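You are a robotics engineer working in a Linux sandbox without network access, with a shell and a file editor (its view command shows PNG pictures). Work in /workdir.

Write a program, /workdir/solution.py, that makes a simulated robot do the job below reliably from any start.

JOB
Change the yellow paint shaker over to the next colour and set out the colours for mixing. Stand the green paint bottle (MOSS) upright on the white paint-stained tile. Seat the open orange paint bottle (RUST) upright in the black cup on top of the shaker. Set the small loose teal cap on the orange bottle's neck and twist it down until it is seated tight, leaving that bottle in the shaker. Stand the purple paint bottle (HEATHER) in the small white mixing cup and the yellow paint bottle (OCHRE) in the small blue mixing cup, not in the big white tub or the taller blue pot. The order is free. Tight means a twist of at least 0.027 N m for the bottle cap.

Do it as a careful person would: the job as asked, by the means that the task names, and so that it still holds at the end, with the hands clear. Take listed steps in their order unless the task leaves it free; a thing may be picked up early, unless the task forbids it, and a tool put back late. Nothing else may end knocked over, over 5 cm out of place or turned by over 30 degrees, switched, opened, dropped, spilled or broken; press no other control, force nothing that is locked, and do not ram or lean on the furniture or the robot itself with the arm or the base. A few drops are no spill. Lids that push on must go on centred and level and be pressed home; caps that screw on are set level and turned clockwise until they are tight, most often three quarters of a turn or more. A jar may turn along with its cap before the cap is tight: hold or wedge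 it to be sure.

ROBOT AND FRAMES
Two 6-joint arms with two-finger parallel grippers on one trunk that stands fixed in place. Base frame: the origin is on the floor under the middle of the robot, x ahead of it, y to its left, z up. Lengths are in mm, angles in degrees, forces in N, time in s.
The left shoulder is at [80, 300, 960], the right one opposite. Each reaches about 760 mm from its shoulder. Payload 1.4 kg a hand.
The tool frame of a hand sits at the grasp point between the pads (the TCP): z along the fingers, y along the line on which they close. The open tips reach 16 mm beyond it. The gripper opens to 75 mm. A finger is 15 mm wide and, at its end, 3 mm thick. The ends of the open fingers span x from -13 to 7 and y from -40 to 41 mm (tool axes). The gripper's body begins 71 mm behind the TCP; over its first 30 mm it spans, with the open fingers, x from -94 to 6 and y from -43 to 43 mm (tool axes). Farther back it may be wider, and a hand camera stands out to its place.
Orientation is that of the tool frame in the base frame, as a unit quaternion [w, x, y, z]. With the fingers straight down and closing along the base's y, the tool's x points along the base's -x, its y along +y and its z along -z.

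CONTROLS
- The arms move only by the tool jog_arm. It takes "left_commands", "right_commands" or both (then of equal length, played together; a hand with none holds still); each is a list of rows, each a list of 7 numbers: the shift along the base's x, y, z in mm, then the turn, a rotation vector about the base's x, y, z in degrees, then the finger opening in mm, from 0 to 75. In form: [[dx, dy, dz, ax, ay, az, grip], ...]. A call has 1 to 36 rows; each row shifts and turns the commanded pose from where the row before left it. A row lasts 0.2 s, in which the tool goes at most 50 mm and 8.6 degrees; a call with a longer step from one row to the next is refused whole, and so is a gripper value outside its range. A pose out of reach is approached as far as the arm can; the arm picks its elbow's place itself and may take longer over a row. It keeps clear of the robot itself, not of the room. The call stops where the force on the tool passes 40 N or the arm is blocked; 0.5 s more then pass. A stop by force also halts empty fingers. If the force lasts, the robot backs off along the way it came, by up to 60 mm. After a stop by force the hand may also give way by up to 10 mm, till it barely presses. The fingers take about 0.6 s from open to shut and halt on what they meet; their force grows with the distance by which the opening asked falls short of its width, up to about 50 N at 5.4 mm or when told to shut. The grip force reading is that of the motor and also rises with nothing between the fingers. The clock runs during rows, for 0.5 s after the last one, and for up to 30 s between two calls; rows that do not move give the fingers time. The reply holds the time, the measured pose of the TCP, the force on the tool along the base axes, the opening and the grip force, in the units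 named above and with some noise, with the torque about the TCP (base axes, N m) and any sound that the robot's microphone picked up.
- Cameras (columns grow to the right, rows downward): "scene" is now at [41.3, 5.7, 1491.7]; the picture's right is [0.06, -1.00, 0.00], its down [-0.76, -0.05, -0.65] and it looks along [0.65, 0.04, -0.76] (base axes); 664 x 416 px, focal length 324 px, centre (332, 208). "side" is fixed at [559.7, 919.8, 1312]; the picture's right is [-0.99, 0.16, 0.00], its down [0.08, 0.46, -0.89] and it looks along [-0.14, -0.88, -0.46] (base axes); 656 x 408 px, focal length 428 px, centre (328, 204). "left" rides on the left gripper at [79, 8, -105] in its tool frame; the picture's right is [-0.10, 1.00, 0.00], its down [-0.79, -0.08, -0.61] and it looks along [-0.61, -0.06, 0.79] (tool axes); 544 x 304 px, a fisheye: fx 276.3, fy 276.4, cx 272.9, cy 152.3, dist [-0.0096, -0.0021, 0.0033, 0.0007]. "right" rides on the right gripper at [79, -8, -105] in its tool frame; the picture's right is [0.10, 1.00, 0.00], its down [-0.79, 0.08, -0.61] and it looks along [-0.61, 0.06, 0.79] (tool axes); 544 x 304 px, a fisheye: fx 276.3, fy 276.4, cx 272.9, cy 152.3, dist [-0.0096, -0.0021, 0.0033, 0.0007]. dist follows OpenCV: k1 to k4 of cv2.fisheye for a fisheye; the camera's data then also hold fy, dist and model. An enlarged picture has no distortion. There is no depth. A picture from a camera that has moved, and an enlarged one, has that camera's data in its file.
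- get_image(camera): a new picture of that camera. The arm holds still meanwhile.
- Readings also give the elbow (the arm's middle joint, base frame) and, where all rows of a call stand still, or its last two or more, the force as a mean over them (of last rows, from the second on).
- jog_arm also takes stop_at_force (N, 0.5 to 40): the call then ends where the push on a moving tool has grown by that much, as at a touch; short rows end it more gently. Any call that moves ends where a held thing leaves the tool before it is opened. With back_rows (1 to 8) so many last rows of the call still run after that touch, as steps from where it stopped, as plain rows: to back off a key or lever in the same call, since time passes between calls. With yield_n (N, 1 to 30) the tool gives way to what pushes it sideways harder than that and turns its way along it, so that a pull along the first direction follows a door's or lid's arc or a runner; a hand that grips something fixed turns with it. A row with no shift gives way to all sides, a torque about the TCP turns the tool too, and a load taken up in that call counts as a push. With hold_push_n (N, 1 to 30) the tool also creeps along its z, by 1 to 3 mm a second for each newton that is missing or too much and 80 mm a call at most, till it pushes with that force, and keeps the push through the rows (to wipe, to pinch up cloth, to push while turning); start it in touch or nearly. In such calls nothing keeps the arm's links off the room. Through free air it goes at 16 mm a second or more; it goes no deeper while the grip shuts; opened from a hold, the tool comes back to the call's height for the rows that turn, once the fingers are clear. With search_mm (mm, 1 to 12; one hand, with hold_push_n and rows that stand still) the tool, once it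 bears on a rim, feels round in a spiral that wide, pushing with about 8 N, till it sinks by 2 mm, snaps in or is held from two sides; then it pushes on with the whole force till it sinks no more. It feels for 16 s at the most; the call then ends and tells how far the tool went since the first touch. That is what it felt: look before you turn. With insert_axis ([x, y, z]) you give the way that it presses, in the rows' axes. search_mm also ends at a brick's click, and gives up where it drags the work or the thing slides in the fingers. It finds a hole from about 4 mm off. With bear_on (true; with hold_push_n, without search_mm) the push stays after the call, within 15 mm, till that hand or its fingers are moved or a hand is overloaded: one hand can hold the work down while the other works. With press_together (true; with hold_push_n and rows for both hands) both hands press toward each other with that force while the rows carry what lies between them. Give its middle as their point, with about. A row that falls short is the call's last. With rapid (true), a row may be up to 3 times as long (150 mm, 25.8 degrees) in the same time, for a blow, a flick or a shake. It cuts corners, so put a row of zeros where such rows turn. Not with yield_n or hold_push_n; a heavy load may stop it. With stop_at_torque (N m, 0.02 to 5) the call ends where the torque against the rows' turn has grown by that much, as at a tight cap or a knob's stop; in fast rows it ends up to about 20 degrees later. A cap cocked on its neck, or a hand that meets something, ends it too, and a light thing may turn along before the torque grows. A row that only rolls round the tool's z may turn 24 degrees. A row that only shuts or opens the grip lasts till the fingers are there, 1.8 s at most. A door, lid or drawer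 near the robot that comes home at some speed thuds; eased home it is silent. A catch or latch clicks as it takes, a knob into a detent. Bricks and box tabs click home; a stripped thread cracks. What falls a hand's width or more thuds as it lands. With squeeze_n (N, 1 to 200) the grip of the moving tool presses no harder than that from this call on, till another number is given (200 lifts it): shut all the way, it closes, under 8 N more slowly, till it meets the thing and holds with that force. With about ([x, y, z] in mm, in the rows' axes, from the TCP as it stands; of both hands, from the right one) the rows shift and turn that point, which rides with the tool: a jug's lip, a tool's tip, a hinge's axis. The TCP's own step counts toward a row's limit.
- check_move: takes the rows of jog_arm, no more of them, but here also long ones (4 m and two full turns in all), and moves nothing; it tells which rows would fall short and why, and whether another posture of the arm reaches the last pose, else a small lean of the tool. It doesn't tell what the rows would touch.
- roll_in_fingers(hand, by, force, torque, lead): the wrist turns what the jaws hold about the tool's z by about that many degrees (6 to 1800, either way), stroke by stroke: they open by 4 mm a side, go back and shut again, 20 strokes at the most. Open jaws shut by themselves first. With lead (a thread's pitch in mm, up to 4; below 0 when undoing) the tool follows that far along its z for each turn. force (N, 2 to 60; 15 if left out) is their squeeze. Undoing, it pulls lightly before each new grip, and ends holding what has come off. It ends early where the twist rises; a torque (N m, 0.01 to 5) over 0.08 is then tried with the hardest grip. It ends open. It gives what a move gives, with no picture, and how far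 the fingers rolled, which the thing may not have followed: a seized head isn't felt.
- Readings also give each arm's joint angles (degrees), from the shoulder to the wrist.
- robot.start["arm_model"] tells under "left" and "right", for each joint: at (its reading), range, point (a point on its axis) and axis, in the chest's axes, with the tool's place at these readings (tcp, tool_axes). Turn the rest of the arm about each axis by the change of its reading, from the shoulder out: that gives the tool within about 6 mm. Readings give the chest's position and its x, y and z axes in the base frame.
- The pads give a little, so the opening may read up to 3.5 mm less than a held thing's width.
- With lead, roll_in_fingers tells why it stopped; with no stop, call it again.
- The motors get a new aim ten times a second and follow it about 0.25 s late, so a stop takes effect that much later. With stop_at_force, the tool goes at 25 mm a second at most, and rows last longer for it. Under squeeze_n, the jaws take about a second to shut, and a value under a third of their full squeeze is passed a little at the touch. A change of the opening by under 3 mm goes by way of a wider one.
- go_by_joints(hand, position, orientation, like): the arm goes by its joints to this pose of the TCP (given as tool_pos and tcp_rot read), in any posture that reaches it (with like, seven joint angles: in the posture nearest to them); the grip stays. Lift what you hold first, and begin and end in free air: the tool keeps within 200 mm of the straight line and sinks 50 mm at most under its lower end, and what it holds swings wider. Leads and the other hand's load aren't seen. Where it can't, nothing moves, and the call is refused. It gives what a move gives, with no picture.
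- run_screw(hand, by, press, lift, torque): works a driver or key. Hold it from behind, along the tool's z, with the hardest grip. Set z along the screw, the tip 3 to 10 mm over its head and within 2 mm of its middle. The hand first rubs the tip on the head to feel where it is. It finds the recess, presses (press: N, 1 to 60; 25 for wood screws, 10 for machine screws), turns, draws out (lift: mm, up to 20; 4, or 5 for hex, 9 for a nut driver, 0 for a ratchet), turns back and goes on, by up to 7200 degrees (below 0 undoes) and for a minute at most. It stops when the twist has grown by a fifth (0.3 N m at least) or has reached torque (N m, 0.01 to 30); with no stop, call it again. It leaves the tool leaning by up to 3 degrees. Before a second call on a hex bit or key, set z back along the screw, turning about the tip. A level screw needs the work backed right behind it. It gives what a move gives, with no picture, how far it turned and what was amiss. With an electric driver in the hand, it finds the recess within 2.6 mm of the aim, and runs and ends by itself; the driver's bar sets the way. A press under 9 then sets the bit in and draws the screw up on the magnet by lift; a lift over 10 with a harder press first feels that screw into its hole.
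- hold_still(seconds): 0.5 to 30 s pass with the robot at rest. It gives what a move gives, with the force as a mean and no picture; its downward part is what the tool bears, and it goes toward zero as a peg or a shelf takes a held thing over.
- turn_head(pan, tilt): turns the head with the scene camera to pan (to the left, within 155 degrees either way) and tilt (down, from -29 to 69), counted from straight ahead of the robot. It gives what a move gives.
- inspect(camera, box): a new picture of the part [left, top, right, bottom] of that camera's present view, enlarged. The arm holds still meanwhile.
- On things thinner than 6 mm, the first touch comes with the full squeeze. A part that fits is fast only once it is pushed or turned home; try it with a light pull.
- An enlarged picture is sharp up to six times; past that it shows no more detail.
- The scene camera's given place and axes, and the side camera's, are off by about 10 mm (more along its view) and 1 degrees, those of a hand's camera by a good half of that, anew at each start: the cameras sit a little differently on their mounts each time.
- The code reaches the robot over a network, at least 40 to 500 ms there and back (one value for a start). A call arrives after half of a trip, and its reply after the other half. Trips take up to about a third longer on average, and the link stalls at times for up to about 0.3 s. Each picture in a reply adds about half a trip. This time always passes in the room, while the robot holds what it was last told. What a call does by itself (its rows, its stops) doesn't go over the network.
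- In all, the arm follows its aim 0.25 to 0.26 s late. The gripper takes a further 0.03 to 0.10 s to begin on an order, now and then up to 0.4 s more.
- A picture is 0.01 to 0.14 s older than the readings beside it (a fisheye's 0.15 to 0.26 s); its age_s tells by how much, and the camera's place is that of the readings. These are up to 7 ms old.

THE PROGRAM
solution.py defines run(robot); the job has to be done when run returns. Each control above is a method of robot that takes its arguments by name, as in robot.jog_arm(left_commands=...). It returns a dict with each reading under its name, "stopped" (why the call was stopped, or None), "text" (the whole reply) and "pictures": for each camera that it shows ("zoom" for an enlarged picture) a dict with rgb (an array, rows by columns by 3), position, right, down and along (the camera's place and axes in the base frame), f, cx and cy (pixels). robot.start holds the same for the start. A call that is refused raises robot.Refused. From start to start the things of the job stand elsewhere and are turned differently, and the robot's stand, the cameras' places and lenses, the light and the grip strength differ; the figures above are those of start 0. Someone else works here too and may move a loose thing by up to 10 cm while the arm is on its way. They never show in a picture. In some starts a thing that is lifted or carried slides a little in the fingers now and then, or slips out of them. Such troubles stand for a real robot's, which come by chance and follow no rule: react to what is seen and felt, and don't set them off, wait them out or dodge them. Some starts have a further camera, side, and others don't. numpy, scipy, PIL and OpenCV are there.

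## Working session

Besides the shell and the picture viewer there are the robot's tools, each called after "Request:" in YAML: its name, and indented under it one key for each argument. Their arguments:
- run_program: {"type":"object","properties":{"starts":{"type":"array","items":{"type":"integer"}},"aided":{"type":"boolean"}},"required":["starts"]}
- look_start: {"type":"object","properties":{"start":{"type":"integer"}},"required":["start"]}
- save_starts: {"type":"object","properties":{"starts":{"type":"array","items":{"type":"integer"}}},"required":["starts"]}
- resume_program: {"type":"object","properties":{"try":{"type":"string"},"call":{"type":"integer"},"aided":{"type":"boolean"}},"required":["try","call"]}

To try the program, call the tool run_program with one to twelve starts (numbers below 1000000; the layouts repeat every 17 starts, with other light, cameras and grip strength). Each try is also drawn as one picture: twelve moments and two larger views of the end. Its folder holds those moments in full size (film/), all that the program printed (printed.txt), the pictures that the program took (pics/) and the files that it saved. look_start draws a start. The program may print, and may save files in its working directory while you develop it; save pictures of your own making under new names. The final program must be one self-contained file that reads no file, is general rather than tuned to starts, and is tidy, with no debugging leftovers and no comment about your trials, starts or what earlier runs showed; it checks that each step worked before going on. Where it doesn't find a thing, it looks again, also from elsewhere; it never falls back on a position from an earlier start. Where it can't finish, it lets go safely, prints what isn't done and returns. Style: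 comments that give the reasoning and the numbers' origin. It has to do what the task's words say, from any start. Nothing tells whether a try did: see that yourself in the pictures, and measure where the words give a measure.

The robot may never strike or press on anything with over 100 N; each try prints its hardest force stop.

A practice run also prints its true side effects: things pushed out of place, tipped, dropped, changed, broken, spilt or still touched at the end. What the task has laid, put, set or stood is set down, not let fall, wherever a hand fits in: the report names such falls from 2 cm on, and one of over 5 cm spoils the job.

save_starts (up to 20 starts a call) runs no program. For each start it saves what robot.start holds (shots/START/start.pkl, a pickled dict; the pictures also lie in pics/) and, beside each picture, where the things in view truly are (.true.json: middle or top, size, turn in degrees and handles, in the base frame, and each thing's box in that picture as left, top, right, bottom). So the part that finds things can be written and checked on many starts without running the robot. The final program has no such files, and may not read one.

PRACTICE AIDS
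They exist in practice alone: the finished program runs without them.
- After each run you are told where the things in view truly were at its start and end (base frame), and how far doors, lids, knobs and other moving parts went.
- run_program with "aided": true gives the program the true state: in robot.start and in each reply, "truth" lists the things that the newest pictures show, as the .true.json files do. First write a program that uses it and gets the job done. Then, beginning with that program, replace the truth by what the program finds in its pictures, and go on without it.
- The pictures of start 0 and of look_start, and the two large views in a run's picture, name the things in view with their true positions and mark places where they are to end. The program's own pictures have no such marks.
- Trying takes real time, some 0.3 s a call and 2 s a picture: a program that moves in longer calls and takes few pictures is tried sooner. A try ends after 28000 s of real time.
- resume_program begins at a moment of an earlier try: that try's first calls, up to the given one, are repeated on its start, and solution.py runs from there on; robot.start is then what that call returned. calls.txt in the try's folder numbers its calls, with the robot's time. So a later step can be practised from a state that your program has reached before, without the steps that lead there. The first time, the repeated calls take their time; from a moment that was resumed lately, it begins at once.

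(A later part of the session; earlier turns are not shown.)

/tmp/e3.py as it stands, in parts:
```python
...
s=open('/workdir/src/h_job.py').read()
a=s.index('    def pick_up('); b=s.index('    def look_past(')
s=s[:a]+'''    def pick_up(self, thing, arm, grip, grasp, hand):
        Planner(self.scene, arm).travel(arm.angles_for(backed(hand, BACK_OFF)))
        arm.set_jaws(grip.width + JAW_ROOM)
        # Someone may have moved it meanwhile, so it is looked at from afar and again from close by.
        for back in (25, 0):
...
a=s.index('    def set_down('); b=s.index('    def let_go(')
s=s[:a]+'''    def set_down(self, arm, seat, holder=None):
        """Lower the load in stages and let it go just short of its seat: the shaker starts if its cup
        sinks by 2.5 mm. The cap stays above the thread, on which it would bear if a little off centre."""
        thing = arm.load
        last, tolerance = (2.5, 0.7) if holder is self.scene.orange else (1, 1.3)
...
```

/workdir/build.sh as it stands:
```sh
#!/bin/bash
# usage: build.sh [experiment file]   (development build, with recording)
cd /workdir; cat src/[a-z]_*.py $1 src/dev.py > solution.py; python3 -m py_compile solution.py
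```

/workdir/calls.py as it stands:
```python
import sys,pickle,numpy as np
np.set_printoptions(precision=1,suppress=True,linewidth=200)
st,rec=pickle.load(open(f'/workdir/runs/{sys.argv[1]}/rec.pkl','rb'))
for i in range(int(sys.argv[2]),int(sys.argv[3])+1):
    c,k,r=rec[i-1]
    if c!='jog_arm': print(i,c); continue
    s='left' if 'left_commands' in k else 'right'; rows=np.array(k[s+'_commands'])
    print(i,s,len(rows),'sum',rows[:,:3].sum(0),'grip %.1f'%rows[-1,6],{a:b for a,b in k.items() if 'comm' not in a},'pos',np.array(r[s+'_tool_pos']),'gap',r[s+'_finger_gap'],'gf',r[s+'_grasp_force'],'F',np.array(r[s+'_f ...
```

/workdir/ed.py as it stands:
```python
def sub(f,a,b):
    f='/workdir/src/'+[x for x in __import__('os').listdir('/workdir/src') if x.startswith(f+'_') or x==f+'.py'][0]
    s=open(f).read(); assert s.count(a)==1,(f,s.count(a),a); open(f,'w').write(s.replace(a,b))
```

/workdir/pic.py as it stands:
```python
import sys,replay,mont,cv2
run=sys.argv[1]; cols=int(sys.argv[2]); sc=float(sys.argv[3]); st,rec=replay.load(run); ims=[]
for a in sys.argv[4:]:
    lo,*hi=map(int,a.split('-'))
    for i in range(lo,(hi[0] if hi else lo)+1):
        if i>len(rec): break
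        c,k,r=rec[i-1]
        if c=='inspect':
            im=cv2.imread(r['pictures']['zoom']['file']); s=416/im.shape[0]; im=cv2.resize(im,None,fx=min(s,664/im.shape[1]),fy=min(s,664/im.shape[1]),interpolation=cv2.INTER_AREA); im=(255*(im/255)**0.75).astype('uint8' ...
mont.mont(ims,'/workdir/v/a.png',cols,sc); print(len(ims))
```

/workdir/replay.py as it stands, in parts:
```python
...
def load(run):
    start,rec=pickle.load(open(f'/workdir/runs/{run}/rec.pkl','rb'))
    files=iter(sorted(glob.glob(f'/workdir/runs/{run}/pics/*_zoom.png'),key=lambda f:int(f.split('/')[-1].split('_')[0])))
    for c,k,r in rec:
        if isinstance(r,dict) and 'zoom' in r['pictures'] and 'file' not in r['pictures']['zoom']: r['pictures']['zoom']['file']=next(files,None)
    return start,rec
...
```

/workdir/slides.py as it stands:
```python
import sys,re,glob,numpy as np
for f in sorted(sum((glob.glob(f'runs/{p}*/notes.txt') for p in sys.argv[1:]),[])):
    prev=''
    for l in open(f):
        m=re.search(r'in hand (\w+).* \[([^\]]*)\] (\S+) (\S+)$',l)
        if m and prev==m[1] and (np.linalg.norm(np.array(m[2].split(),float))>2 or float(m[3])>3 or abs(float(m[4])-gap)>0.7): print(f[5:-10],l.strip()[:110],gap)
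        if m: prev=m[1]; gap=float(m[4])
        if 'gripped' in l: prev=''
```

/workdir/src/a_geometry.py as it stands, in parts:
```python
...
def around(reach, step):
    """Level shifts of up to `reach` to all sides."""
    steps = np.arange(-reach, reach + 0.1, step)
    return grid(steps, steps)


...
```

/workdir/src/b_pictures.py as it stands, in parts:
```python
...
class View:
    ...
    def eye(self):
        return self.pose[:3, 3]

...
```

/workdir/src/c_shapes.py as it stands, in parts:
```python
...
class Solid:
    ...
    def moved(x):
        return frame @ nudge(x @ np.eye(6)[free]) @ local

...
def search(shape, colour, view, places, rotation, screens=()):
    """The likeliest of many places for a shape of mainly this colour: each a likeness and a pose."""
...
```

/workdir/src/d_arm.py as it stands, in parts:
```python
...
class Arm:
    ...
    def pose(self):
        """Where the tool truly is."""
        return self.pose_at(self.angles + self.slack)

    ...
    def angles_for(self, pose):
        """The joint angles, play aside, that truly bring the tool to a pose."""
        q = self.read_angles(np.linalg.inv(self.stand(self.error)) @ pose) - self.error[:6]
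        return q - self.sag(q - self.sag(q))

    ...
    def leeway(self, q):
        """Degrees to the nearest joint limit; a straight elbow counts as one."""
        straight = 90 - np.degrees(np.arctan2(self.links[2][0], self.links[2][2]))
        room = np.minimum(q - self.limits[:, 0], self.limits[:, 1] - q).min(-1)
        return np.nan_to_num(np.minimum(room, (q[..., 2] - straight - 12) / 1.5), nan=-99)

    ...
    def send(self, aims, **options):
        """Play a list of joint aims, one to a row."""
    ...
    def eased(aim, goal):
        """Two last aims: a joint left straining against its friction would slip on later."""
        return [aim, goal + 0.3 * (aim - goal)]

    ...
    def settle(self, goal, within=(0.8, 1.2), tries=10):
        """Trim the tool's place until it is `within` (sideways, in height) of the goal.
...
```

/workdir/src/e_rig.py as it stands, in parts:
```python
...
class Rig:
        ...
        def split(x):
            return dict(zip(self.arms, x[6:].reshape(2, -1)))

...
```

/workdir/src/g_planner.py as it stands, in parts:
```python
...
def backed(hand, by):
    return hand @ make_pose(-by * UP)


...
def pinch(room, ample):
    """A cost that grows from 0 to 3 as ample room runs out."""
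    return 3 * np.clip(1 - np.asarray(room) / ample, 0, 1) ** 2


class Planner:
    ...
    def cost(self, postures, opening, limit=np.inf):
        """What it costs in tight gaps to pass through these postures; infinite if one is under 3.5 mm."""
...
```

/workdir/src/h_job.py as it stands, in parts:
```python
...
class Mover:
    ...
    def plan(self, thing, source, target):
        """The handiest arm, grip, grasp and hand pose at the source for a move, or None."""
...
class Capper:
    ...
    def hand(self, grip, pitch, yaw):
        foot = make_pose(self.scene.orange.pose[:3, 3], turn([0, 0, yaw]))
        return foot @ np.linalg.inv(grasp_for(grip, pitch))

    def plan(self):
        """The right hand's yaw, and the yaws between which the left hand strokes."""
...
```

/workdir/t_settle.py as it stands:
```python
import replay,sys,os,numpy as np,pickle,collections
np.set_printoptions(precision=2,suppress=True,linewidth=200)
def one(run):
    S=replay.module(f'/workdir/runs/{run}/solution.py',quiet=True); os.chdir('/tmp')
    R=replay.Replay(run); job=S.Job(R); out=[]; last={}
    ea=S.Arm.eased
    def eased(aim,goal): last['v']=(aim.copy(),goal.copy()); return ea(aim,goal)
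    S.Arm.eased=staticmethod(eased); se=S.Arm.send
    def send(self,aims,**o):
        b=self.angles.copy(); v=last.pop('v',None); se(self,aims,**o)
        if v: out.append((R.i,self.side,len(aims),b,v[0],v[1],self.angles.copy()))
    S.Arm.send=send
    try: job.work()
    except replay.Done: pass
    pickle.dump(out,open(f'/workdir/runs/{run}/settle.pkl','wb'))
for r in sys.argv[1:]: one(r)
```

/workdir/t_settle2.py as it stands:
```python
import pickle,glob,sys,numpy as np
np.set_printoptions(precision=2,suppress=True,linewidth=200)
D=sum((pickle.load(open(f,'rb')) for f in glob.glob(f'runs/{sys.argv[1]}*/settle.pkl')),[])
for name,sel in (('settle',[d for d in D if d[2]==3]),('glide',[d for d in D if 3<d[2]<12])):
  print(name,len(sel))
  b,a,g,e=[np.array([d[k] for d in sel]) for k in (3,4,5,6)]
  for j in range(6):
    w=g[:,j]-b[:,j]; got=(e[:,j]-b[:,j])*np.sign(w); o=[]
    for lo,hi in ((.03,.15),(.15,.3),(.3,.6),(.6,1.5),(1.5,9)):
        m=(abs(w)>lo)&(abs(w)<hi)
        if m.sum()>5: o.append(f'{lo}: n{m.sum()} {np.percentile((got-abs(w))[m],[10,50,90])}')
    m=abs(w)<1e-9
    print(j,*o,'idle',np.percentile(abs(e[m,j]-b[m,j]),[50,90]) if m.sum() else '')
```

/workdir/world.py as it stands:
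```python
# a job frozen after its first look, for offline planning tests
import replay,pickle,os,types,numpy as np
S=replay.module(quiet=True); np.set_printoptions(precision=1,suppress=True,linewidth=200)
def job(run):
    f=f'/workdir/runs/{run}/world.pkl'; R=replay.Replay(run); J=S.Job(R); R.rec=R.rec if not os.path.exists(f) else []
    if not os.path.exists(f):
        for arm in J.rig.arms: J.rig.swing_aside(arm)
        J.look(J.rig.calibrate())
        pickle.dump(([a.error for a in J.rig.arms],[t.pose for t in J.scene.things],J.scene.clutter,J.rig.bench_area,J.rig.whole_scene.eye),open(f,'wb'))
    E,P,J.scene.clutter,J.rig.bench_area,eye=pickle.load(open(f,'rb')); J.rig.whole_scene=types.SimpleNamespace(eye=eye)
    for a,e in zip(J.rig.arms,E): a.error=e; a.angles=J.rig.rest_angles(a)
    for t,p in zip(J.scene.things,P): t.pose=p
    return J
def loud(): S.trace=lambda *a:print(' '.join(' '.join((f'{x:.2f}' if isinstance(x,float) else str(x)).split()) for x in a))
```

```bash
cd /workdir; grep -A40 'STEP twist' runs/018_start30/notes.txt | grep -E 'plan|stroke|SETB|gap|travel' | cut -c1-150; grep -h ' col ' runs/018*/notes.txt | awk '{print $4, $NF}' | sort -k1,1 -k2,2n | awk '{if($1!=p){printf "\n%s:",$1;n=0} p=$1; if(n++<5)printf " %s",$2}'; echo; cat cupz.py; python3 cupz.py 018; python3 slides.py 018
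```

```text
[161 260s] twist plan (np.float64(1.3780707161930645), 105, -30, -90)
[161 260s] travel right 0 0
[172 290s] travel left 0 0
[182 317s] stroke 59.86 0 15.80 23.90 [ 0.52 -0.49 0.46]
[186 333s] stroke 119.89 0 16.60 23.90 [-0.29 -1.17 2.28]
[192 353s] stroke 177.72 1 16.30 23.80 [-0.17 -1.54 -0.41]
[199 373s] stroke 237.19 0 15.70 23.80 [0.05 0.6 0.32]
[205 392s] stroke 296.67 0 16.50 23.80 [-0.26 -0.28 -0.08]
[215 419s] stroke 356.31 0 16.40 23.80 [-0.58 -0.97 1.13]
[221 432s] stroke 361.10 1 15.70 23.80 [-0.03 1.34 -1.12]
[227 441s] stroke 365.80 2 15.70 23.80 [ 0.5 1.04 -0.77]
[231 446s] cap gap [-0.13 -0.03 0.1 ] 0.72 0.76 0.64
[234 452s] SETBACK the right arm cannot reach along that line
[238 460s] travel left 0 0
[239 465s] travel right 0 0

blue: 0.72 0.78 0.79 0.81 0.82
cap: 0.62 0.68 0.70 0.70 0.72
green: 0.78 0.78 0.79 0.79 0.79
orange: 0.84 0.86 0.86 0.86 0.86
purple: 0.81 0.86 0.86 0.86 0.88
shaker: 0.72 0.77 0.77 0.78 0.79
tile: 0.98 0.99 0.99 0.99 1.00
white: 0.88 0.91 0.91 0.91 0.91
yellow: 0.59 0.65 0.65 0.68 0.68
import replay,sys,glob
for pat in sys.argv[1:]:
  for f in sorted(glob.glob(f'runs/{pat}*')):
    st,rec=replay.load(f[5:]); o=[]
    for i,(c,k,r) in enumerate(rec):
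        if not isinstance(r,dict): continue
        z=[x['now'] for x in r.get('truth',[]) if x['name']=='shaker cup']
        if z and z[0]>=0.35:
            s='L' if 'left_commands' in k else 'R' if 'right_commands' in k else c[:3]; rows=k.get('left_commands') or k.get('right_commands') or [[0]*7]
            o.append(f"{i+1}{s}{len(rows)}g{rows[-1][6]:.0f}:{z[0]}")
    print(f[5:],' '.join(o[:24]))
018_start21 
018_start23 214L21g0:0.4
018_start24 
018_start27 
018_start28 
018_start29 
018_start30 172R2g0:1.2 173L21g32:0.7 174L2g26:0.6 175ins1g0:0.5
018_start31 
018_start24 [131 226s] in hand cap 1.89 [-0.31 0.14 -1.11] 0.37 16.00 16.8
018_start27 [252 437s] in hand purple bottle 1.62 [ 0.27 -0.09 -2.83] 0.27 24.00 24.0
018_start29 [297 545s] in hand yellow bottle 1.56 [ 0.58 0.23 -11.61] 1.22 23.80 24.1
```

```bash
cd /workdir && python3 calls.py 018_start30 165 174; python3 calls.py 018_start30 232 237; sed -n '/STEP twist/,/travel left/p' runs/018_start30/notes.txt | cut -c1-150; python3 - <<'EOF'
import pickle
st,rec=pickle.load(open('/workdir/runs/018_start30/rec.pkl','rb'))
print(st['arm_model']['right']['range'])
for i in (162,171,172,234,237): print(i,rec[i-1][2]['right_joint angles'])
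EOF
python3 cupz.py 016 | grep ':'; OMP_NUM_THREADS=1 python3 t_settle.py 018_start21 018_start30 & OMP_NUM_THREADS=1 python3 t_settle.py 018_start24 018_start28; wait; python3 t_settle2.py 018
```

```text
165 right 10 sum [-2.2 31.8 -9.1] grip 37.0 {} pos [529.2 130.2 917.5] gap 37.0 gf 0.1 F [4.2 1.5 0.8] 
166 inspect
167 right 9 sum [-5.4 20.3 -9.5] grip 37.0 {} pos [523.1 150.9 899.1] gap 37.0 gf 0.0 F [ 1.5 -0.4 -0.3] 
168 right 5 sum [-0.1  1.5  3.2] grip 37.0 {} pos [522.1 151.4 898.7] gap 37.0 gf 0.1 F [5.7 2.5 0.9] 
169 right 5 sum [-0.2 -0.9  0.3] grip 37.0 {} pos [522.7 152.2 906.3] gap 37.0 gf 0.0 F [-8.2 -5.   0.9] 
170 right 5 sum [-0.1  0.5 -1.3] grip 37.0 {} pos [523.1 152.2 903.2] gap 37.0 gf 0.1 F [10.3  4.8 -0.9] 
171 right 5 sum [ 0.2 -0.3  0.9] grip 37.0 {} pos [521.  152.4 901.2] gap 37.0 gf 0.2 F [-12.6  -6.9   0.3] 
172 right 2 sum [0. 0. 0.] grip 0.0 {'squeeze_n': 25} pos [521.5 152.5 903.1] gap 24.0 gf 21.8 F [9.1 3.6 0.8] 
173 left 21 sum [ 352.6 -383.1  -41.6] grip 31.8 {} pos [473.1 176.1 976.3] gap 31.8 gf 0.1 F [ 6.1 -0.3  1.5] 
174 left 2 sum [0. 0. 0.] grip 26.0 {'squeeze_n': 200} pos [473.1 176.  976. ] gap 25.9 gf 0.0 F [ 1.3 -0.2 -0.2] 
232 left 2 sum [0. 0. 0.] grip 24.0 {'squeeze_n': 200} pos [490.  168.4 954.1] gap 23.6 gf 0.1 F [ 1.2  0.2 -1.2] 
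233 left 10 sum [-39.1  22.6  30.9] grip 24.0 {} pos [450.9 192.5 986.7] gap 23.6 gf 0.0 F [ 0.9 -0.9 -0.4] 
234 right 2 sum [0. 0. 0.] grip 37.0 {'squeeze_n': 200} pos [523.1 152.9 906. ] gap 36.9 gf 0.1 F [3.9 1.2 1. ] 
235 left 2 sum [0. 0. 0.] grip 38.6 {'squeeze_n': 200} pos [449.9 191.8 986.2] gap 38.7 gf 0.0 F [ 1.8 -0.6 -0.1] 
236 left 12 sum [-64.1  37.2  53.1] grip 38.6 {} pos [ 385.3  228.4 1037.8] gap 38.7 gf 0.1 F [ 1.4 -0.2  1.3] 
237 right 2 sum [0. 0. 0.] grip 51.9 {'squeeze_n': 200} pos [522.9 152.9 905.8] gap 51.8 gf 0.1 F [2.4 1.1 0.2] 
[161 260s] STEP twist the cap tight
[161 260s] twist plan (np.float64(1.3780707161930645), 105, -30, -90)
[161 260s] travel right 0 0
[164 274s] TRUTH cap[518,152,931]t0y-102
[164 274s] reg failed right
[164 274s] steer by orange bottle 1.19 [7.74 2.05 2.06] 2.70 0.79
[166 278s] reg failed right
[166 278s] steer by orange bottle 1.26 [2.63 0.73 0.71] 5.49 0.73
[172 290s] travel left 0 0
[[-148.0, 173.0], [-88.0, 118.0], [0.0, 0.0], [2.0, 175.0], [-88.0, 88.0], [2.0, 178.0], [-118.0, 118.0]]
162 [26.6, 66.8, 0.0, 38.6, 34.8, 17.9, -54.6]
171 [31.5, 73.9, 0.0, 31.3, 24.2, 20.4, -43.2]
172 [31.4, 74.1, 0.0, 30.7, 24.2, 20.1, -42.7]
234 [31.4, 74.6, 0.0, 28.6, 25.9, 20.8, -42.8]
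237 [31.5, 74.5, 0.0, 28.7, 25.9, 20.8, -42.8]
016_start13 174R3g37:0.6 178R2g0:1.4 179L21g32:0.8 180L2g26:0.7 181ins1g0:0.7 182L10g26:0.4 183ins1g0:0.4
The cap turned by 364 degrees and then held against 0.08 N m.
The cap turned by 374 degrees and then held against 0.08 N m.
The cap turned by 360 degrees and then held against 0.08 N m.
Setback while trying to twist the cap tight: the right arm cannot reach along that line.
settle 5
0 idle 
1 idle 
2 idle 
3 idle 
4 idle 
5 idle 
glide 405
0 0.03: n57 [-0.11 -0.01  0.06] 0.15: n58 [-0.18 -0.07  0.06] 0.3: n18 [-0.23 -0.08  0.04] 0.6: n29 [-0.26 -0.1   0.  ] 1.5: n30 [-0.22 -0.06  0.01] idle [0.05 0.11]
1 0.03: n14 [-0.15 -0.08  0.15] 0.15: n85 [-0.25 -0.16  0.03] 0.3: n90 [-0.48 -0.24  0.02] 0.6: n46 [-0.68 -0.3   0.  ] 1.5: n105 [-0.56 -0.13  0.13] idle [0.03 0.08]
2 0.03: n12 [-0.12 -0.01  0.15] 0.15: n15 [-0.18 -0.03  0.43] 0.3: n35 [-0.31  0.14  0.38] 0.6: n124 [-0.77 -0.19  0.27] 1.5: n30 [-0.62 -0.04  0.33] idle [0.03 0.17]
3 0.03: n11 [-0.09  0.07  0.21] 0.15: n32 [-0.14  0.12  0.35] 0.3: n87 [-0.41 -0.06  0.35] 0.6: n95 [-0.51 -0.11  0.33] 1.5: n94 [-0.5  -0.01  0.33] idle [0.17 0.31]
4 0.03: n97 [-0.18 -0.01  0.12] 0.15: n58 [-0.24 -0.08  0.13] 0.3: n48 [-0.36 -0.09  0.1 ] 0.6: n27 [-0.83 -0.31 -0.07] 1.5: n9 [-0.23  0.02  0.16] idle [0.02 0.1 ]
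5 0.03: n98 [-0.16 -0.05  0.11] 0.15: n60 [-0.19 -0.    0.13] 0.3: n31 [-0.3  -0.11  0.09] 0.6: n19 [-0.21 -0.04  0.24] 1.5: n6 [-0.47 -0.04  0.14] idle [0.01 0.1 ]
```

```bash
cd /workdir && for d in runs/016* runs/018*; do echo -n "${d#runs/} "; sed -n '/STEP twist/,/travel left/p' $d/notes.txt | grep -E 'steer|twist plan' | head -3 | sed 's/.*steer by orange bottle//; s/.*), //' | tr '\n' '|'; echo; done; sed -i 's/d\[2\]==3/d[2]==5/; s/3<d\[2\]<12/5<d[2]<12/' t_settle2.py; python3 t_settle2.py 018 | cut -c1-170; python3 pic.py 018_start30 2 0.8 164 166
```

```text
016_start10 100, -35, -85)| 1.36 [ 0.31 -0.06 0.66] -0.64 0.49| 1.42 [-0.36 -0.11 0.1 ] 0.11 0.69|
016_start11 90, -45, -80)| 1.47 [2.45 0.09 0.45] 1.95 0.76| 1.36 [1.11 0. 0.33] 3.47 0.75|
016_start12 95, -40, -80)| 1.50 [ 0.22 -0.24 1.32] 0.32 0.76| 1.41 [-0.07 -0.17 0.47] 1.77 0.75|
016_start13 105, -30, -90)| 1.23 [7.67 1.7 2. ] 2.04 0.77| 1.25 [2.09 0.69 0.02] 4.11 0.75|
016_start14 105, -30, -90)| 1.42 [3.73 0.83 1.44] 1.51 0.75| 1.39 [0.66 0.17 0.16] 2.82 0.74|
016_start15 105, -30, -85)| 1.48 [0.22 0. 0.27] 0.42 0.62| 1.43 [0.23 0.07 0.01] 0.29 0.73|
016_start16 105, -30, -85)| 1.11 [2.08 0.24 1.63] -0.48 0.77| 1.20 [-0.26 -0.24 0.36] 1.15 0.73|
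016_start3 100, -35, -85)| 1.43 [1.68 0.04 1.76] 1.38 0.72| 1.41 [ 0.46 -0.01 0.39] 3.55 0.75|
016_start6 105, -30, -85)| 1.00 [5.31 0.87 3.02] 0.48 0.81| 1.04 [5.36 0.91 2.95] 0.35 0.80|
018_start21 100, -35, -85)| 1.41 [ 0.23 0.16 -0.52] 0.84 0.63| 1.40 [-0.58 0.1 -0.74] 2.00 0.69|
018_start23 100, -35, -85)| 1.53 [ 0.92 -0.38 2. ] 1.88 0.32| 1.27 [-0.8 -0.22 0.07] 1.22 0.69|
018_start24 85, -50, -85)| 1.57 [ 0.23 -0.12 0.48] -0.44 0.74| 1.48 [ 0.31 -0.14 0.38] -0.39 0.72|
018_start27 100, -35, -85)| 1.30 [-0.07 -0.05 0.19] -0.53 0.66| 1.37 [ 0.38 0.13 -0.15] 0.89 0.69|
018_start28 90, -45, -80)| 1.42 [ 0.26 -0.15 0.85] -1.32 0.61| 1.53 [ 0.93 -0.25 0.84] -0.26 0.72|
018_start29 95, -40, -80)| 1.54 [ 1.13 -0.21 1.74] 0.52 0.73| 1.43 [-0.79 -0.3 0.43] 3.00 0.75|
018_start30 105, -30, -90)| 1.19 [7.74 2.05 2.06] 2.70 0.79| 1.26 [2.63 0.73 0.71] 5.49 0.73|
018_start31 105, -30, -90)| 1.48 [0.36 0.07 0.18] 0.13 0.76| 1.35 [-0.38 -0.23 0.32] 0.35 0.75|
settle 231
0 0.03: n12 [-0.09 -0.01  0.05] 0.15: n10 [-0.16 -0.05  0.01] idle [0.05 0.11]
1 0.03: n9 [-0.14 -0.08  0.09] 0.15: n73 [-0.25 -0.18  0.  ] 0.3: n63 [-0.51 -0.32 -0.05] 0.6: n21 [-0.71 -0.54 -0.2 ] idle [0.03 0.08]
2 0.03: n6 [-0.11 -0.03  0.14] 0.15: n7 [-0.19 -0.16  0.19] 0.3: n13 [-0.51  0.13  0.37] 0.6: n38 [-0.96 -0.63  0.01] idle [0.03 0.17]
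3 0.03: n7 [0.04 0.07 0.19] 0.15: n31 [-0.14  0.11  0.35] 0.3: n77 [-0.4  -0.06  0.35] 0.6: n52 [-0.54 -0.16  0.32] idle [0.17 0.31]
4 0.03: n26 [-0.06  0.01  0.09] 0.15: n37 [-0.19 -0.08  0.15] 0.3: n41 [-0.37 -0.07  0.1 ] idle [0.02 0.1 ]
5 0.03: n29 [-0.12 -0.05  0.12] 0.15: n47 [-0.19  0.    0.13] 0.3: n19 [-0.3  -0.12  0.09] 0.6: n7 [-0.1  -0.04  0.2 ] idle [0.01 0.1 ]
glide 173
0 0.03: n45 [-0.12 -0.02  0.06] 0.15: n48 [-0.18 -0.07  0.06] 0.3: n13 [-0.24 -0.08  0.02] 0.6: n29 [-0.26 -0.1   0.  ] 1.5: n28 [-0.22 -0.05  0.02] idle 
1 0.15: n12 [-0.16 -0.04  0.04] 0.3: n27 [-0.31 -0.13  0.11] 0.6: n25 [-0.38 -0.1   0.06] 1.5: n102 [-0.57 -0.13  0.13] idle 
2 0.03: n6 [-0.08  0.03  0.2 ] 0.15: n8 [-0.07  0.24  0.56] 0.3: n22 [-0.29  0.14  0.37] 0.6: n86 [-0.44 -0.11  0.31] 1.5: n28 [-0.63 -0.07  0.3 ] idle 
3 0.3: n10 [-0.62  0.05  0.33] 0.6: n43 [-0.45 -0.08  0.38] 1.5: n93 [-0.5  -0.01  0.34] idle 
4 0.03: n71 [-0.19 -0.02  0.12] 0.15: n21 [-0.32 -0.1   0.09] 0.3: n7 [-0.24 -0.14 -0.05] 0.6: n22 [-0.84 -0.3  -0.09] 1.5: n9 [-0.23  0.02  0.16] idle 
5 0.03: n69 [-0.17 -0.04  0.09] 0.15: n13 [-0.23 -0.02  0.15] 0.3: n12 [-0.27 -0.09  0.21] 0.6: n12 [-0.27 -0.    0.21] 1.5: n6 [-0.47 -0.04  0.14] idle 
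2
```

View /workdir/v/a.png

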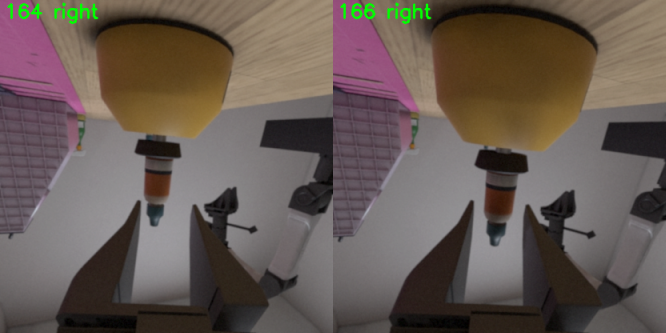

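```bash
cd /workdir && for d in 016_start13 018_start30 016_start6 018_start23 016_start14 018_start31 016_start10; do grep -E 'calibrated right|seek shaker' runs/$d/notes.txt | head -2 | cut -c1-170 | sed 's/^\[[^]]*\]//' | tr '\n' ' '; echo; done; python3 calls.py 018_start30 162 163; python3 calls.py 018_start31 1 290 | grep -m2 'right.*grip 37' ; grep 'reg right' runs/018_start30/notes.txt | head
```

```text
 calibrated right [-1.13 0.4 0.78 2.99 -0.81 1.25 -3.8 1.64 8.4 0.13 -0.51 0.6 0.23 -1.29 -3.92 -0.44 -1.07 -0. ]  seek shaker [0.66 0.44 1.6 ] (array([511.71, 141.72, 800. ]), 0) 
 calibrated right [-1.04 0.28 0.82 3.02 -0.81 1.74 4.41 -1.73 -2.98 -0.67 0.37 -0.11 0.69 -1.27 -4.16 -0.47 -1.01 -0. ]  seek shaker [0.44 0.71 1.61] (array([511.33, 142.72, 800. ]), 0) 
 calibrated right [ 0.25 0.16 0.38 2.62 1.86 -4.17 0.86 -3.97 -2.33 0.07 0.06 -0.28 1.16 2.58 -2.95 -0.29 -0.54 0. ]  seek shaker [0.4 0.72 1.62] (array([513.34, 144.53, 800. ]), 0) 
 calibrated right [-0.14 0.2 0.51 2.44 1.8 -4.45 4.98 2.07 12.65 0.15 -0.29 0.11 -0.01 2.39 -1.49 -0.23 -0.49 -0. ]  seek shaker [0.9 0.43 0.72 1.57] (array([515.11, 141.62, 800. ]), 0) 
 calibrated right [-0.38 0.73 0.88 1.94 -1.79 -2.26 -4.86 -0.4 12.68 -0.04 -0.06 0.14 0.03 -0.11 -1.81 -0.06 -1.28 -0. ]  seek shaker [0.4 0.76 1.62] (array([507.49, 149.58, 800. ]), 0) 
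 calibrated right [ -0.45 0.69 0.77 2.07 -1.87 -2.56 -10.28 0.54 5.16 -0.33 0.11 0.23 -0.09 0.21 -4.03 -0.08 -1.35 -0. ]  seek shaker [0.74 1.61] (array([507.01, 149.3 , 800. ]), 0) 
 calibrated right [ 0.96 0.61 0.66 -1.3 -0.23 -0.01 -4.26 1.96 -0.43 -0.68 -0.23 0.41 -0.75 -1.48 -2.35 -0.01 -1.34 0. ]  seek shaker [0.52 0.45 0.88 1.62] (array([512.87, 155. , 800. ]), 0) 
162 right 33 sum [409.6 657.9 -98.9] grip 75.0 {} pos [527.9  99.4 918.7] gap 75.0 gf 0.0 F [-3.5 -0.4 -0.1] 
163 right 2 sum [0. 0. 0.] grip 37.0 {'squeeze_n': 200} pos [528.7  99.  921.8] gap 37.0 gf 0.1 F [-12.   -3.2   0.4] 
146 right 2 sum [0. 0. 0.] grip 37.0 {'squeeze_n': 200} pos [526.3  94.3 913.7] gap 37.0 gf 0.0 F [-5.2 -1.8 -0.9] 
148 right 10 sum [-4.5 32.7 -8.6] grip 37.0 {} pos [521.6 126.  901.2] gap 37.0 gf 0.0 F [-8.8 -3.8  0.2] 
[258 487s] reg right [ 0.43 0.03 -0.38]
[267 504s] reg right [-0.19 -1.73 -1.84]
[276 517s] reg right [0.24 0.14 0.39]
[297 544s] reg right [2.05 1.46 1.85]
[299 548s] reg right [-0.24 -0.35 0.51]
[308 563s] reg right [-0.04 -1.32 -0.88]
[313 569s] reg right [-0.58 0.9 0.06]
```

```bash
cd /workdir && python3 - <<'EOF'
import pickle,numpy as np
np.set_printoptions(precision=1,suppress=True,linewidth=200)
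for run,rng in (('018_start30',range(162,173)),('018_start31',range(145,152))):
    st,rec=pickle.load(open(f'/workdir/runs/{run}/rec.pkl','rb'))
    for i in rng:
        c,k,r=rec[i-1]
        print(i,c[:3],r.get('time_s'),r.get('right_joint angles'),r.get('right_tool_pos'),r.get('right_ft_torque'),r['pictures']['zoom']['position'] if c=='inspect' else '')
EOF
sed -n 160,168p runs/018_start30/calls.txt; ls runs/018_start30/film
```

```text
162 jog 272.8 [26.6, 66.8, 0.0, 38.6, 34.8, 17.9, -54.6] [527.9, 99.4, 918.7] [-0.02, 0.01, -0.02] 
163 jog 274.2 [26.6, 67.6, 0.0, 36.0, 37.1, 17.8, -55.3] [528.7, 99.0, 921.8] [-0.02, -0.08, -0.04] 
164 ins None None None None [575.1 -12.  870.9]
165 jog 277.7 [29.2, 71.5, 0.0, 31.4, 29.6, 19.1, -47.6] [529.2, 130.2, 917.5] [0.0, 0.05, -0.01] 
166 ins None None None None [575.8  20.2 864.8]
167 jog 280.9 [31.3, 73.6, 0.0, 32.1, 23.6, 20.9, -43.1] [523.1, 150.9, 899.1] [0.05, -0.03, 0.12] 
168 jog 282.6 [31.4, 73.5, 0.0, 32.3, 23.5, 20.9, -42.8] [522.1, 151.4, 898.7] [-0.03, 0.09, -0.02] 
169 jog 284.4 [31.3, 73.3, 0.0, 31.7, 23.3, 20.5, -42.1] [522.7, 152.2, 906.3] [0.03, -0.09, -0.02] 
170 jog 286.4 [31.4, 74.1, 0.0, 29.9, 25.3, 21.1, -43.3] [523.1, 152.2, 903.2] [-0.06, 0.01, 0.02] 
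171 jog 288.2 [31.5, 73.9, 0.0, 31.3, 24.2, 20.4, -43.2] [521.0, 152.4, 901.2] [0.11, -0.11, 0.06] 
172 jog 290.1 [31.4, 74.1, 0.0, 30.7, 24.2, 20.1, -42.7] [521.5, 152.5, 903.1] [-0.15, 0.11, -0.08] 
145 jog 303.1 [26.4, 67.0, 0.0, 39.4, 35.1, 19.3, -49.4] [526.3, 93.7, 908.6] [-0.04, 0.06, 0.01] 
146 jog 304.7 [26.4, 66.8, 0.0, 38.5, 36.1, 19.2, -49.9] [526.3, 94.3, 913.7] [0.0, -0.01, -0.05] 
147 ins None None None None [563.2 -21.3 864.4]
148 jog 309.1 [29.4, 68.9, 0.0, 39.0, 26.1, 21.0, -42.2] [521.6, 126.0, 901.2] [0.01, -0.07, -0.02] 
149 ins None None None None [558.3  10.6 851.2]
150 jog 312.5 [31.3, 70.2, 0.0, 39.0, 20.8, 22.4, -38.0] [516.4, 145.3, 894.2] [0.05, -0.01, 0.01] 
151 jog 314.5 [31.4, 70.3, 0.0, 39.5, 19.3, 22.5, -37.4] [516.9, 147.4, 892.6] [-0.01, 0.0, 0.03] 
160 263.9 s inspect
161 264.4 s inspect
162 272.8 s jog_arm
163 274.2 s jog_arm
164 274.4 s inspect
165 277.7 s jog_arm
166 278.0 s inspect
167 280.9 s jog_arm
168 282.6 s jog_arm
00_0s.png
01_28s.png
02_62s.png
03_92s.png
04_123s.png
05_159s.png
06_200s.png
07_255s.png
08_322s.png
09_401s.png
10_499s.png
11_590s.png
```

```bash
cd /workdir && python3 - <<'EOF'
import re,glob,collections,numpy as np
np.set_printoptions(precision=1,suppress=True,linewidth=200)
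D=collections.defaultdict(list); R=[]; F=collections.Counter()
for f in glob.glob('runs/01[68]*/notes.txt'):
    ok=False; step=''
    for l in open(f):
        if 'STEP' in l: step=l.split()[3]
        if ' reg ' in l:
            ok='failed' not in l; side='right' if 'right' in l else 'left'; F[step,side,ok]+=1
            if ok and step=='twist' and side=='right': R.append(np.array(re.findall(r'\[([^\]]*)\]',l)[1].split(),float))
        m=re.search(r'steer by (\w+)\D*(\S+) \[([^\]]*)\] (\S+)',l)
        if m and ok and float(m[2])>1.05: D[m[1],step,side].append([*np.array(m[3].split(),float),float(m[4])])
for k,v in sorted(D.items()): v=np.array(v); print(k,len(v),'mean',v.mean(0),'sd',v.std(0),'max',abs(v).max(0))
print(F); print(np.array(R).T)
EOF
```

```text
('blue', 'stand', 'right') 34 mean [ 0.2 -0.3  0.1  0.4] sd [0.2 0.2 0.2 0.9] max [0.6 0.7 0.6 3.9]
('cap', 'set', 'left') 34 mean [-0.2  0.1 -0.4  0.7] sd [0.2 0.1 0.3 0.7] max [0.5 0.3 0.8 2.7]
('green', 'stand', 'left') 34 mean [-0.1  0.1 -0.1 -0.5] sd [0.1 0.2 0.2 0.4] max [0.4 0.4 0.6 1.5]
('orange', 'seat', 'left') 34 mean [-0.  -0.1  0.  -0. ] sd [0.1 0.2 0.2 0.6] max [0.3 0.5 0.5 1.6]
('orange', 'set', 'left') 34 mean [ 0.1  0.   0.1 -0.4] sd [0.1 0.1 0.1 0.3] max [0.4 0.3 0.3 1.2]
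('orange', 'twist', 'left') 34 mean [-0.1 -0.2  0.2 -1.1] sd [0.4 0.5 0.9 0.6] max [1.1 1.6 3.2 2.9]
('orange', 'twist', 'right') 7 mean [ 0.2 -0.   0.3 -0.2] sd [0.1 0.1 0.4 0.7] max [0.4 0.2 0.8 1.3]
('purple', 'stand', 'right') 32 mean [-0.1  0.2 -0.2 -0.6] sd [0.2 0.2 0.3 0.5] max [0.4 0.6 0.7 1.7]
('shaker', 'seat', 'left') 34 mean [0.1 0.1 0.  0.2] sd [0.1 0.2 0.1 0.3] max [0.2 0.7 0.2 0.8]
('tile', 'stand', 'left') 34 mean [-0.1  0.4 -0.  -0.1] sd [0.2 0.3 0.2 0.9] max [0.4 1.1 0.6 1.4]
('white', 'stand', 'right') 33 mean [ 0.1 -0.1  0.1 -0.9] sd [0.2 0.2 0.3 0.9] max [0.6 0.5 0.8 2.6]
('yellow', 'stand', 'right') 38 mean [-0.2  0.2 -0.2 -0.8] sd [0.2 0.2 0.4 0.6] max [0.6 0.9 0.9 3.1]
Counter({('stand', 'right', True): 138, ('stand', 'left', True): 68, ('seat', 'left', True): 68, ('set', 'left', True): 68, ('twist', 'left', True): 34, ('twist', 'right', False): 29, ('twist', 'right', True): 7, ('stand', 'right', False): 3})
[[-3.2 -0.8 -1.6 -0.3 -0.3 -0.3 -0.1]
 [-1.2 -1.2  1.2 -1.3 -0.7 -0.3 -1. ]
 [-1.4 -0.7 -0.5 -0.6 -1.7 -0.4 -1.4]]
```

```bash
cd /workdir && python3 - <<'EOF'
import pickle,glob,numpy as np,cv2
D=sum((pickle.load(open(f,'rb')) for f in glob.glob('runs/018*/settle.pkl')),[])
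im=np.full((330,1320,3),255,np.uint8)
for n,j in enumerate((0,1,2,3)):
    o=lambda x,y:(int(330*n+165+x*65),int(165-y*65))
    for t in (-2,-1,0,1,2): cv2.line(im,o(t,-2.4),o(t,2.4),(220,220,220)); cv2.line(im,o(-2.4,t),o(2.4,t),(220,220,220))
    for d in D:
        if d[2]==5:
            x,y=d[4][j]-d[3][j],d[6][j]-d[3][j]
            if abs(x)<2.4: cv2.circle(im,o(x,y),2,(0,0,200) if d[1]=='left' else (200,0,0),-1)
cv2.imwrite('v/a.png',im)
EOF
```

```text
(no output)
```

View /workdir/v/a.png

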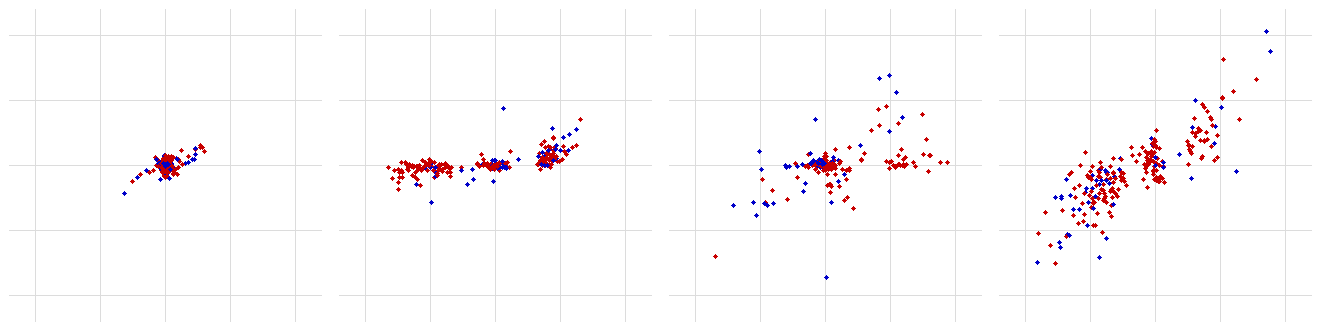

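```bash
cd /workdir && python3 - <<'EOF'
import pickle,glob,numpy as np
np.set_printoptions(precision=2,suppress=True,linewidth=200)
for f in sorted(glob.glob('runs/018*/settle.pkl')):
    D=pickle.load(open(f,'rb'))
    steps=[l.split()[0][1:] for l in open(f.replace('settle.pkl','notes.txt')) if 'STEP' in l]
    print(f[5:16],steps,' '.join(f'{d[0]}{d[1][0]}:{d[4][1]-d[3][1]:.1f}/{d[6][1]-d[3][1]:.2f}' for d in D if d[2]==5 and d[4][1]-d[3][1]<-0.5))
    for sgn in (-1,1):
        print('   glide trail',sgn,' '.join(f'{d[0]}{d[1][0]}:{d[4][1]-d[6][1]:.1f}' for d in D if d[2]>5 and sgn*(d[5][1]-d[3][1])>1.5 and d[1]=='left'))
EOF
```

```text
018_start21 ['47', '86', '120', '157', '243', '277'] 65l:-1.2/-0.23 104l:-0.7/-0.11 295r:-1.2/-0.30 296r:-0.8/0.02 297r:-0.9/-0.12
   glide trail -1 22l:-0.6 28l:-1.1 30l:-0.5 77l:-0.7 78l:-0.0 111l:-0.7 132l:-0.5 148l:-0.8 181l:-0.6 186l:-0.7 190l:-0.3 197l:-0.4 205l:-0.3 210l:-0.4 215l:-0.6 226l:-0.7 229l:-0.7
   glide trail 1 14l:0.5 18l:1.1 24l:0.5 52l:0.5 54l:0.7 61l:0.5 87l:0.8 91l:0.7 93l:0.8 125l:0.7 127l:1.0 133l:0.8 173l:0.6 175l:0.6
018_start24 ['47', '82', '116', '148', '259', '293'] 65l:-1.2/-0.32 100l:-0.9/-0.20 132l:-0.5/-0.03 181l:-0.7/-0.03 186l:-0.7/-0.06 191l:-0.7/-0.03 196l:-0.8/-0.07 197l:-0.9/-0.03 198l:-0.9/-0.09 199l:-0.9/-0.04 204l:-0.8/0.01 205l:-0.9/-0.05 210l:-0.9/-0.01 211l:-1.0/-0.03 212l:-1.1/0.03 213l:-1.2/-0.19 218l:-1.0/0.02 219l:-1.2/-0.05 220l:-1.2/-0.12 221l:-1.3/-0.17 222l:-1.0/-0.00 227l:-0.8/0.02 228l:-0.9/-0.02 229l:-1.0/0.02 230l:-1.1/-0.07 234l:-6.0/-5.35 238l:-0.7/-0.11 275r:-0.5/-0.08 309r:-1.1/-0.06 310r:-0.9/-0.04 311r:-1.0/0.02
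   glide trail -1 22l:-0.6 28l:-0.9 30l:-0.4 73l:-0.5 74l:-0.2 107l:-0.7 127l:-0.6 139l:-0.5 171l:-0.6 175l:-0.7 180l:-0.8 185l:-0.7 190l:-0.9 195l:-0.9 203l:-0.9 209l:-1.0 217l:-1.2 226l:-1.1 243l:-0.2 246l:-0.1
   glide trail 1 14l:0.5 18l:0.7 24l:0.2 52l:0.9 54l:0.9 83l:1.0 87l:0.8 89l:0.9 121l:0.6 123l:0.5 128l:0.8 162l:0.6 164l:0.7
018_start28 ['45', '80', '110', '141', '270', '302'] 62l:-0.8/-0.09 67l:-0.8/-0.03 68l:-0.9/0.04 69l:-1.0/-0.08 70l:-1.1/-0.02 127l:-0.9/-0.13 168l:-0.8/0.01 169l:-1.0/-0.01 170l:-1.1/-0.01 171l:-1.0/-0.09 176l:-1.1/-0.04 177l:-1.0/0.08 178l:-1.2/-0.09 179l:-1.5/-0.07 180l:-1.4/-0.19 186l:-0.9/-0.17 187l:-0.7/-0.01 193l:-1.1/0.06 194l:-1.2/-0.02 195l:-1.3/-0.06 196l:-1.2/-0.04 197l:-1.3/-0.09 203l:-0.8/-0.06 204l:-0.9/0.01 209l:-1.0/0.06 210l:-1.2/-0.01 211l:-1.2/-0.02 212l:-1.3/-0.01 213l:-1.2/-0.02 214l:-1.6/-0.20 219l:-1.3/-0.03 220l:-1.4/0.01 221l:-1.4/-0.09 222l:-1.5/-0.19 223l:-1.4/0.04 224l:-1.3/0.00 229l:-1.1/-0.08 230l:-1.2/-0.01 231l:-1.3/-0.02 232l:-1.5/-0.27 233l:-1.0/0.02 239l:-1.3/-0.04 240l:-1.4/-0.11 241l:-1.4/0.03 242l:-1.6/-0.08 243l:-1.5/-0.12 244l:-1.6/-0.04 249l:-0.7/-0.03 252l:-0.7/-0.18 288r:-1.0/-0.57 328r:-4.6/-3.96
   glide trail -1 20l:-0.9 26l:-0.7 28l:0.5 73l:-0.7 103l:-0.8 122l:-0.8 134l:-0.5 161l:-0.9 167l:-1.2 175l:-1.4 185l:-1.3 192l:-1.2 202l:-1.2 208l:-1.1 218l:-1.4 228l:-1.4 238l:-1.4 248l:-0.6 257l:-0.2 260l:-0.5
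   glide trail 1 12l:0.3 16l:0.9 22l:1.1 50l:0.5 52l:0.5 58l:0.7 85l:0.2 87l:0.6 115l:0.3 117l:0.7 123l:0.5 153l:0.7
018_start30 ['47', '85', '123', '161', '252', '293'] 65l:-1.5/-0.38 103l:-0.9/-0.09 224l:-0.7/-0.02 269r:-1.0/-0.04 270r:-0.9/-0.18 310r:-1.1/-0.07
   glide trail -1 22l:-0.8 28l:-0.7 30l:-0.2 72l:-0.7 110l:-0.7 134l:-0.7 148l:-0.9 184l:-0.8 188l:-0.5 194l:-0.4 201l:-0.8 207l:-0.5 217l:-0.3 230l:-0.7 233l:-0.3 236l:-0.2
   glide trail 1 14l:0.4 18l:0.8 24l:0.4 52l:0.5 54l:0.7 61l:0.6 90l:1.1 92l:1.1 128l:1.0 130l:0.8 135l:0.8 176l:0.8 178l:0.8 239l:0.6
```

```bash
cd /workdir && python3 - <<'EOF'
from ed import sub
sub('d','''        something to gain are moved, and one that stays stuck is urged more each time.
        """
        urge = np.zeros(6)
''','''        something to gain are moved.
        """
''')
sub('d','''            urge = np.where(urge * way > 0, urge, 0)
''','')
sub('d','0.85 * way * self.TRAIL + urge)','way * self.TRAIL)')
sub('d','''            self.send([aim] * 3 + self.eased(aim, wanted))
            urge = np.where(np.abs(self.angles - before) < 0.4 * np.abs(move), urge + 0.12 * way, urge)
''','''            self.send([aim, *self.eased(aim, wanted)])
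            self.infer_aim(wanted, 0.6 * np.abs(way))
''')
sub('d','''            # The robot never tells its aim. Joints that keep ending to one side show where it is.
            self.aim += 0.15 * (np.abs(lead) == 1) * (self.angles - goal)
''','''            self.infer_aim(goal, 0.25 * (np.abs(lead) == 1))

    def infer_aim(self, wanted, trust):
        """The robot never tells its aim, and the sum of all rows drifts. Where the joints end shows it."""
        self.aim = self.aim + trust * np.clip(self.angles - wanted, -self.TRAIL, self.TRAIL)
''')
sub('d','''        self.doubt[12:15, 12:15] += 0.4 ** 2 * np.eye(3)  # what the model lacks differs from place to place
''','''        # What the model lacks differs from posture to posture, by several mm between distant ones.
        self.doubt[12:15, 12:15] += (0.4 + 0.03 * np.abs(self.angles - self.learnt_at).max()) ** 2 * np.eye(3)
        self.learnt_at = self.angles
''')
sub('d','''        self.angles, self.slack = at, np.zeros(6)
''','''        self.angles, self.learnt_at, self.slack = at, at, np.zeros(6)
''')
sub('f','shifts = around(6, 1.5) @','shifts = around(9, 1.5) @')
sub('f','''# one picture tells little along its line of sight''','''# one picture tells less along its line of sight''')
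sub('f','3 ** 2 * np.outer','1.2 ** 2 * np.outer')
sub('h','''                found[yaw] = planner.cost(postures, 40) if arm.leeway(postures).min() > 6 else np.inf
''','''                leeway = arm.leeway(postures).min()
                found[yaw] = planner.cost(postures, 40) + pinch(leeway, 18) if leeway > 6 else np.inf
''')
EOF
./build.sh; cat > t_tw.py <<'EOF'
from world import *
import sys
for r in sys.argv[1:]:
    J=job(r); s=J.scene; s.green.pose=s.tile.seat; s.orange.pose=s.shaker.seat; s.cap.pose=s.orange.seat; C=J.capper; a=J.rig.right
    print(r,s.shaker.pose[:2,3],C.plan(),[(y,int(a.leeway(a.angles_for(np.array([S.backed(C.hand(C.HOLD,75,y),b) for b in (0,25,55)]))).min())) for y in range(80,110,5)])
EOF
OMP_NUM_THREADS=1 python3 t_tw.py 014_start2 014_start3 014_start6 015_start7 018_start30 018_start24 016_start15 016_start16 018_start28
```

```text
014_start2 [516.9 145.2] (100, -35, -85) [(80, 36), (85, 33), (90, 29), (95, 24), (100, 17), (105, 1)]
014_start3 [517.6 160.4] (95, -40, -85) [(80, 33), (85, 30), (90, 25), (95, 20), (100, 12), (105, -99)]
014_start6 [514.8 145.2] (100, -35, -85) [(80, 37), (85, 31), (90, 26), (95, 21), (100, 16), (105, 4)]
015_start7 [514.4 138.4] (85, -50, -85) [(80, 36), (85, 30), (90, 25), (95, 20), (100, 15), (105, 5)]
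018_start30 [511.3 142.7] (100, -35, -90) [(80, 38), (85, 34), (90, 28), (95, 23), (100, 19), (105, 6)]
018_start24 [516.  136.8] (85, -50, -85) [(80, 35), (85, 30), (90, 24), (95, 19), (100, 15), (105, 3)]
016_start15 [464.5 209.1] (105, -30, -85) [(80, 37), (85, 35), (90, 31), (95, 27), (100, 22), (105, 16)]
016_start16 [479.5 188.2] (105, -30, -85) [(80, 37), (85, 35), (90, 31), (95, 27), (100, 22), (105, 14)]
018_start28 [529.  207.5] (85, -50, -80) [(80, 21), (85, 17), (90, 10), (95, 0), (100, -99), (105, -99)]
```

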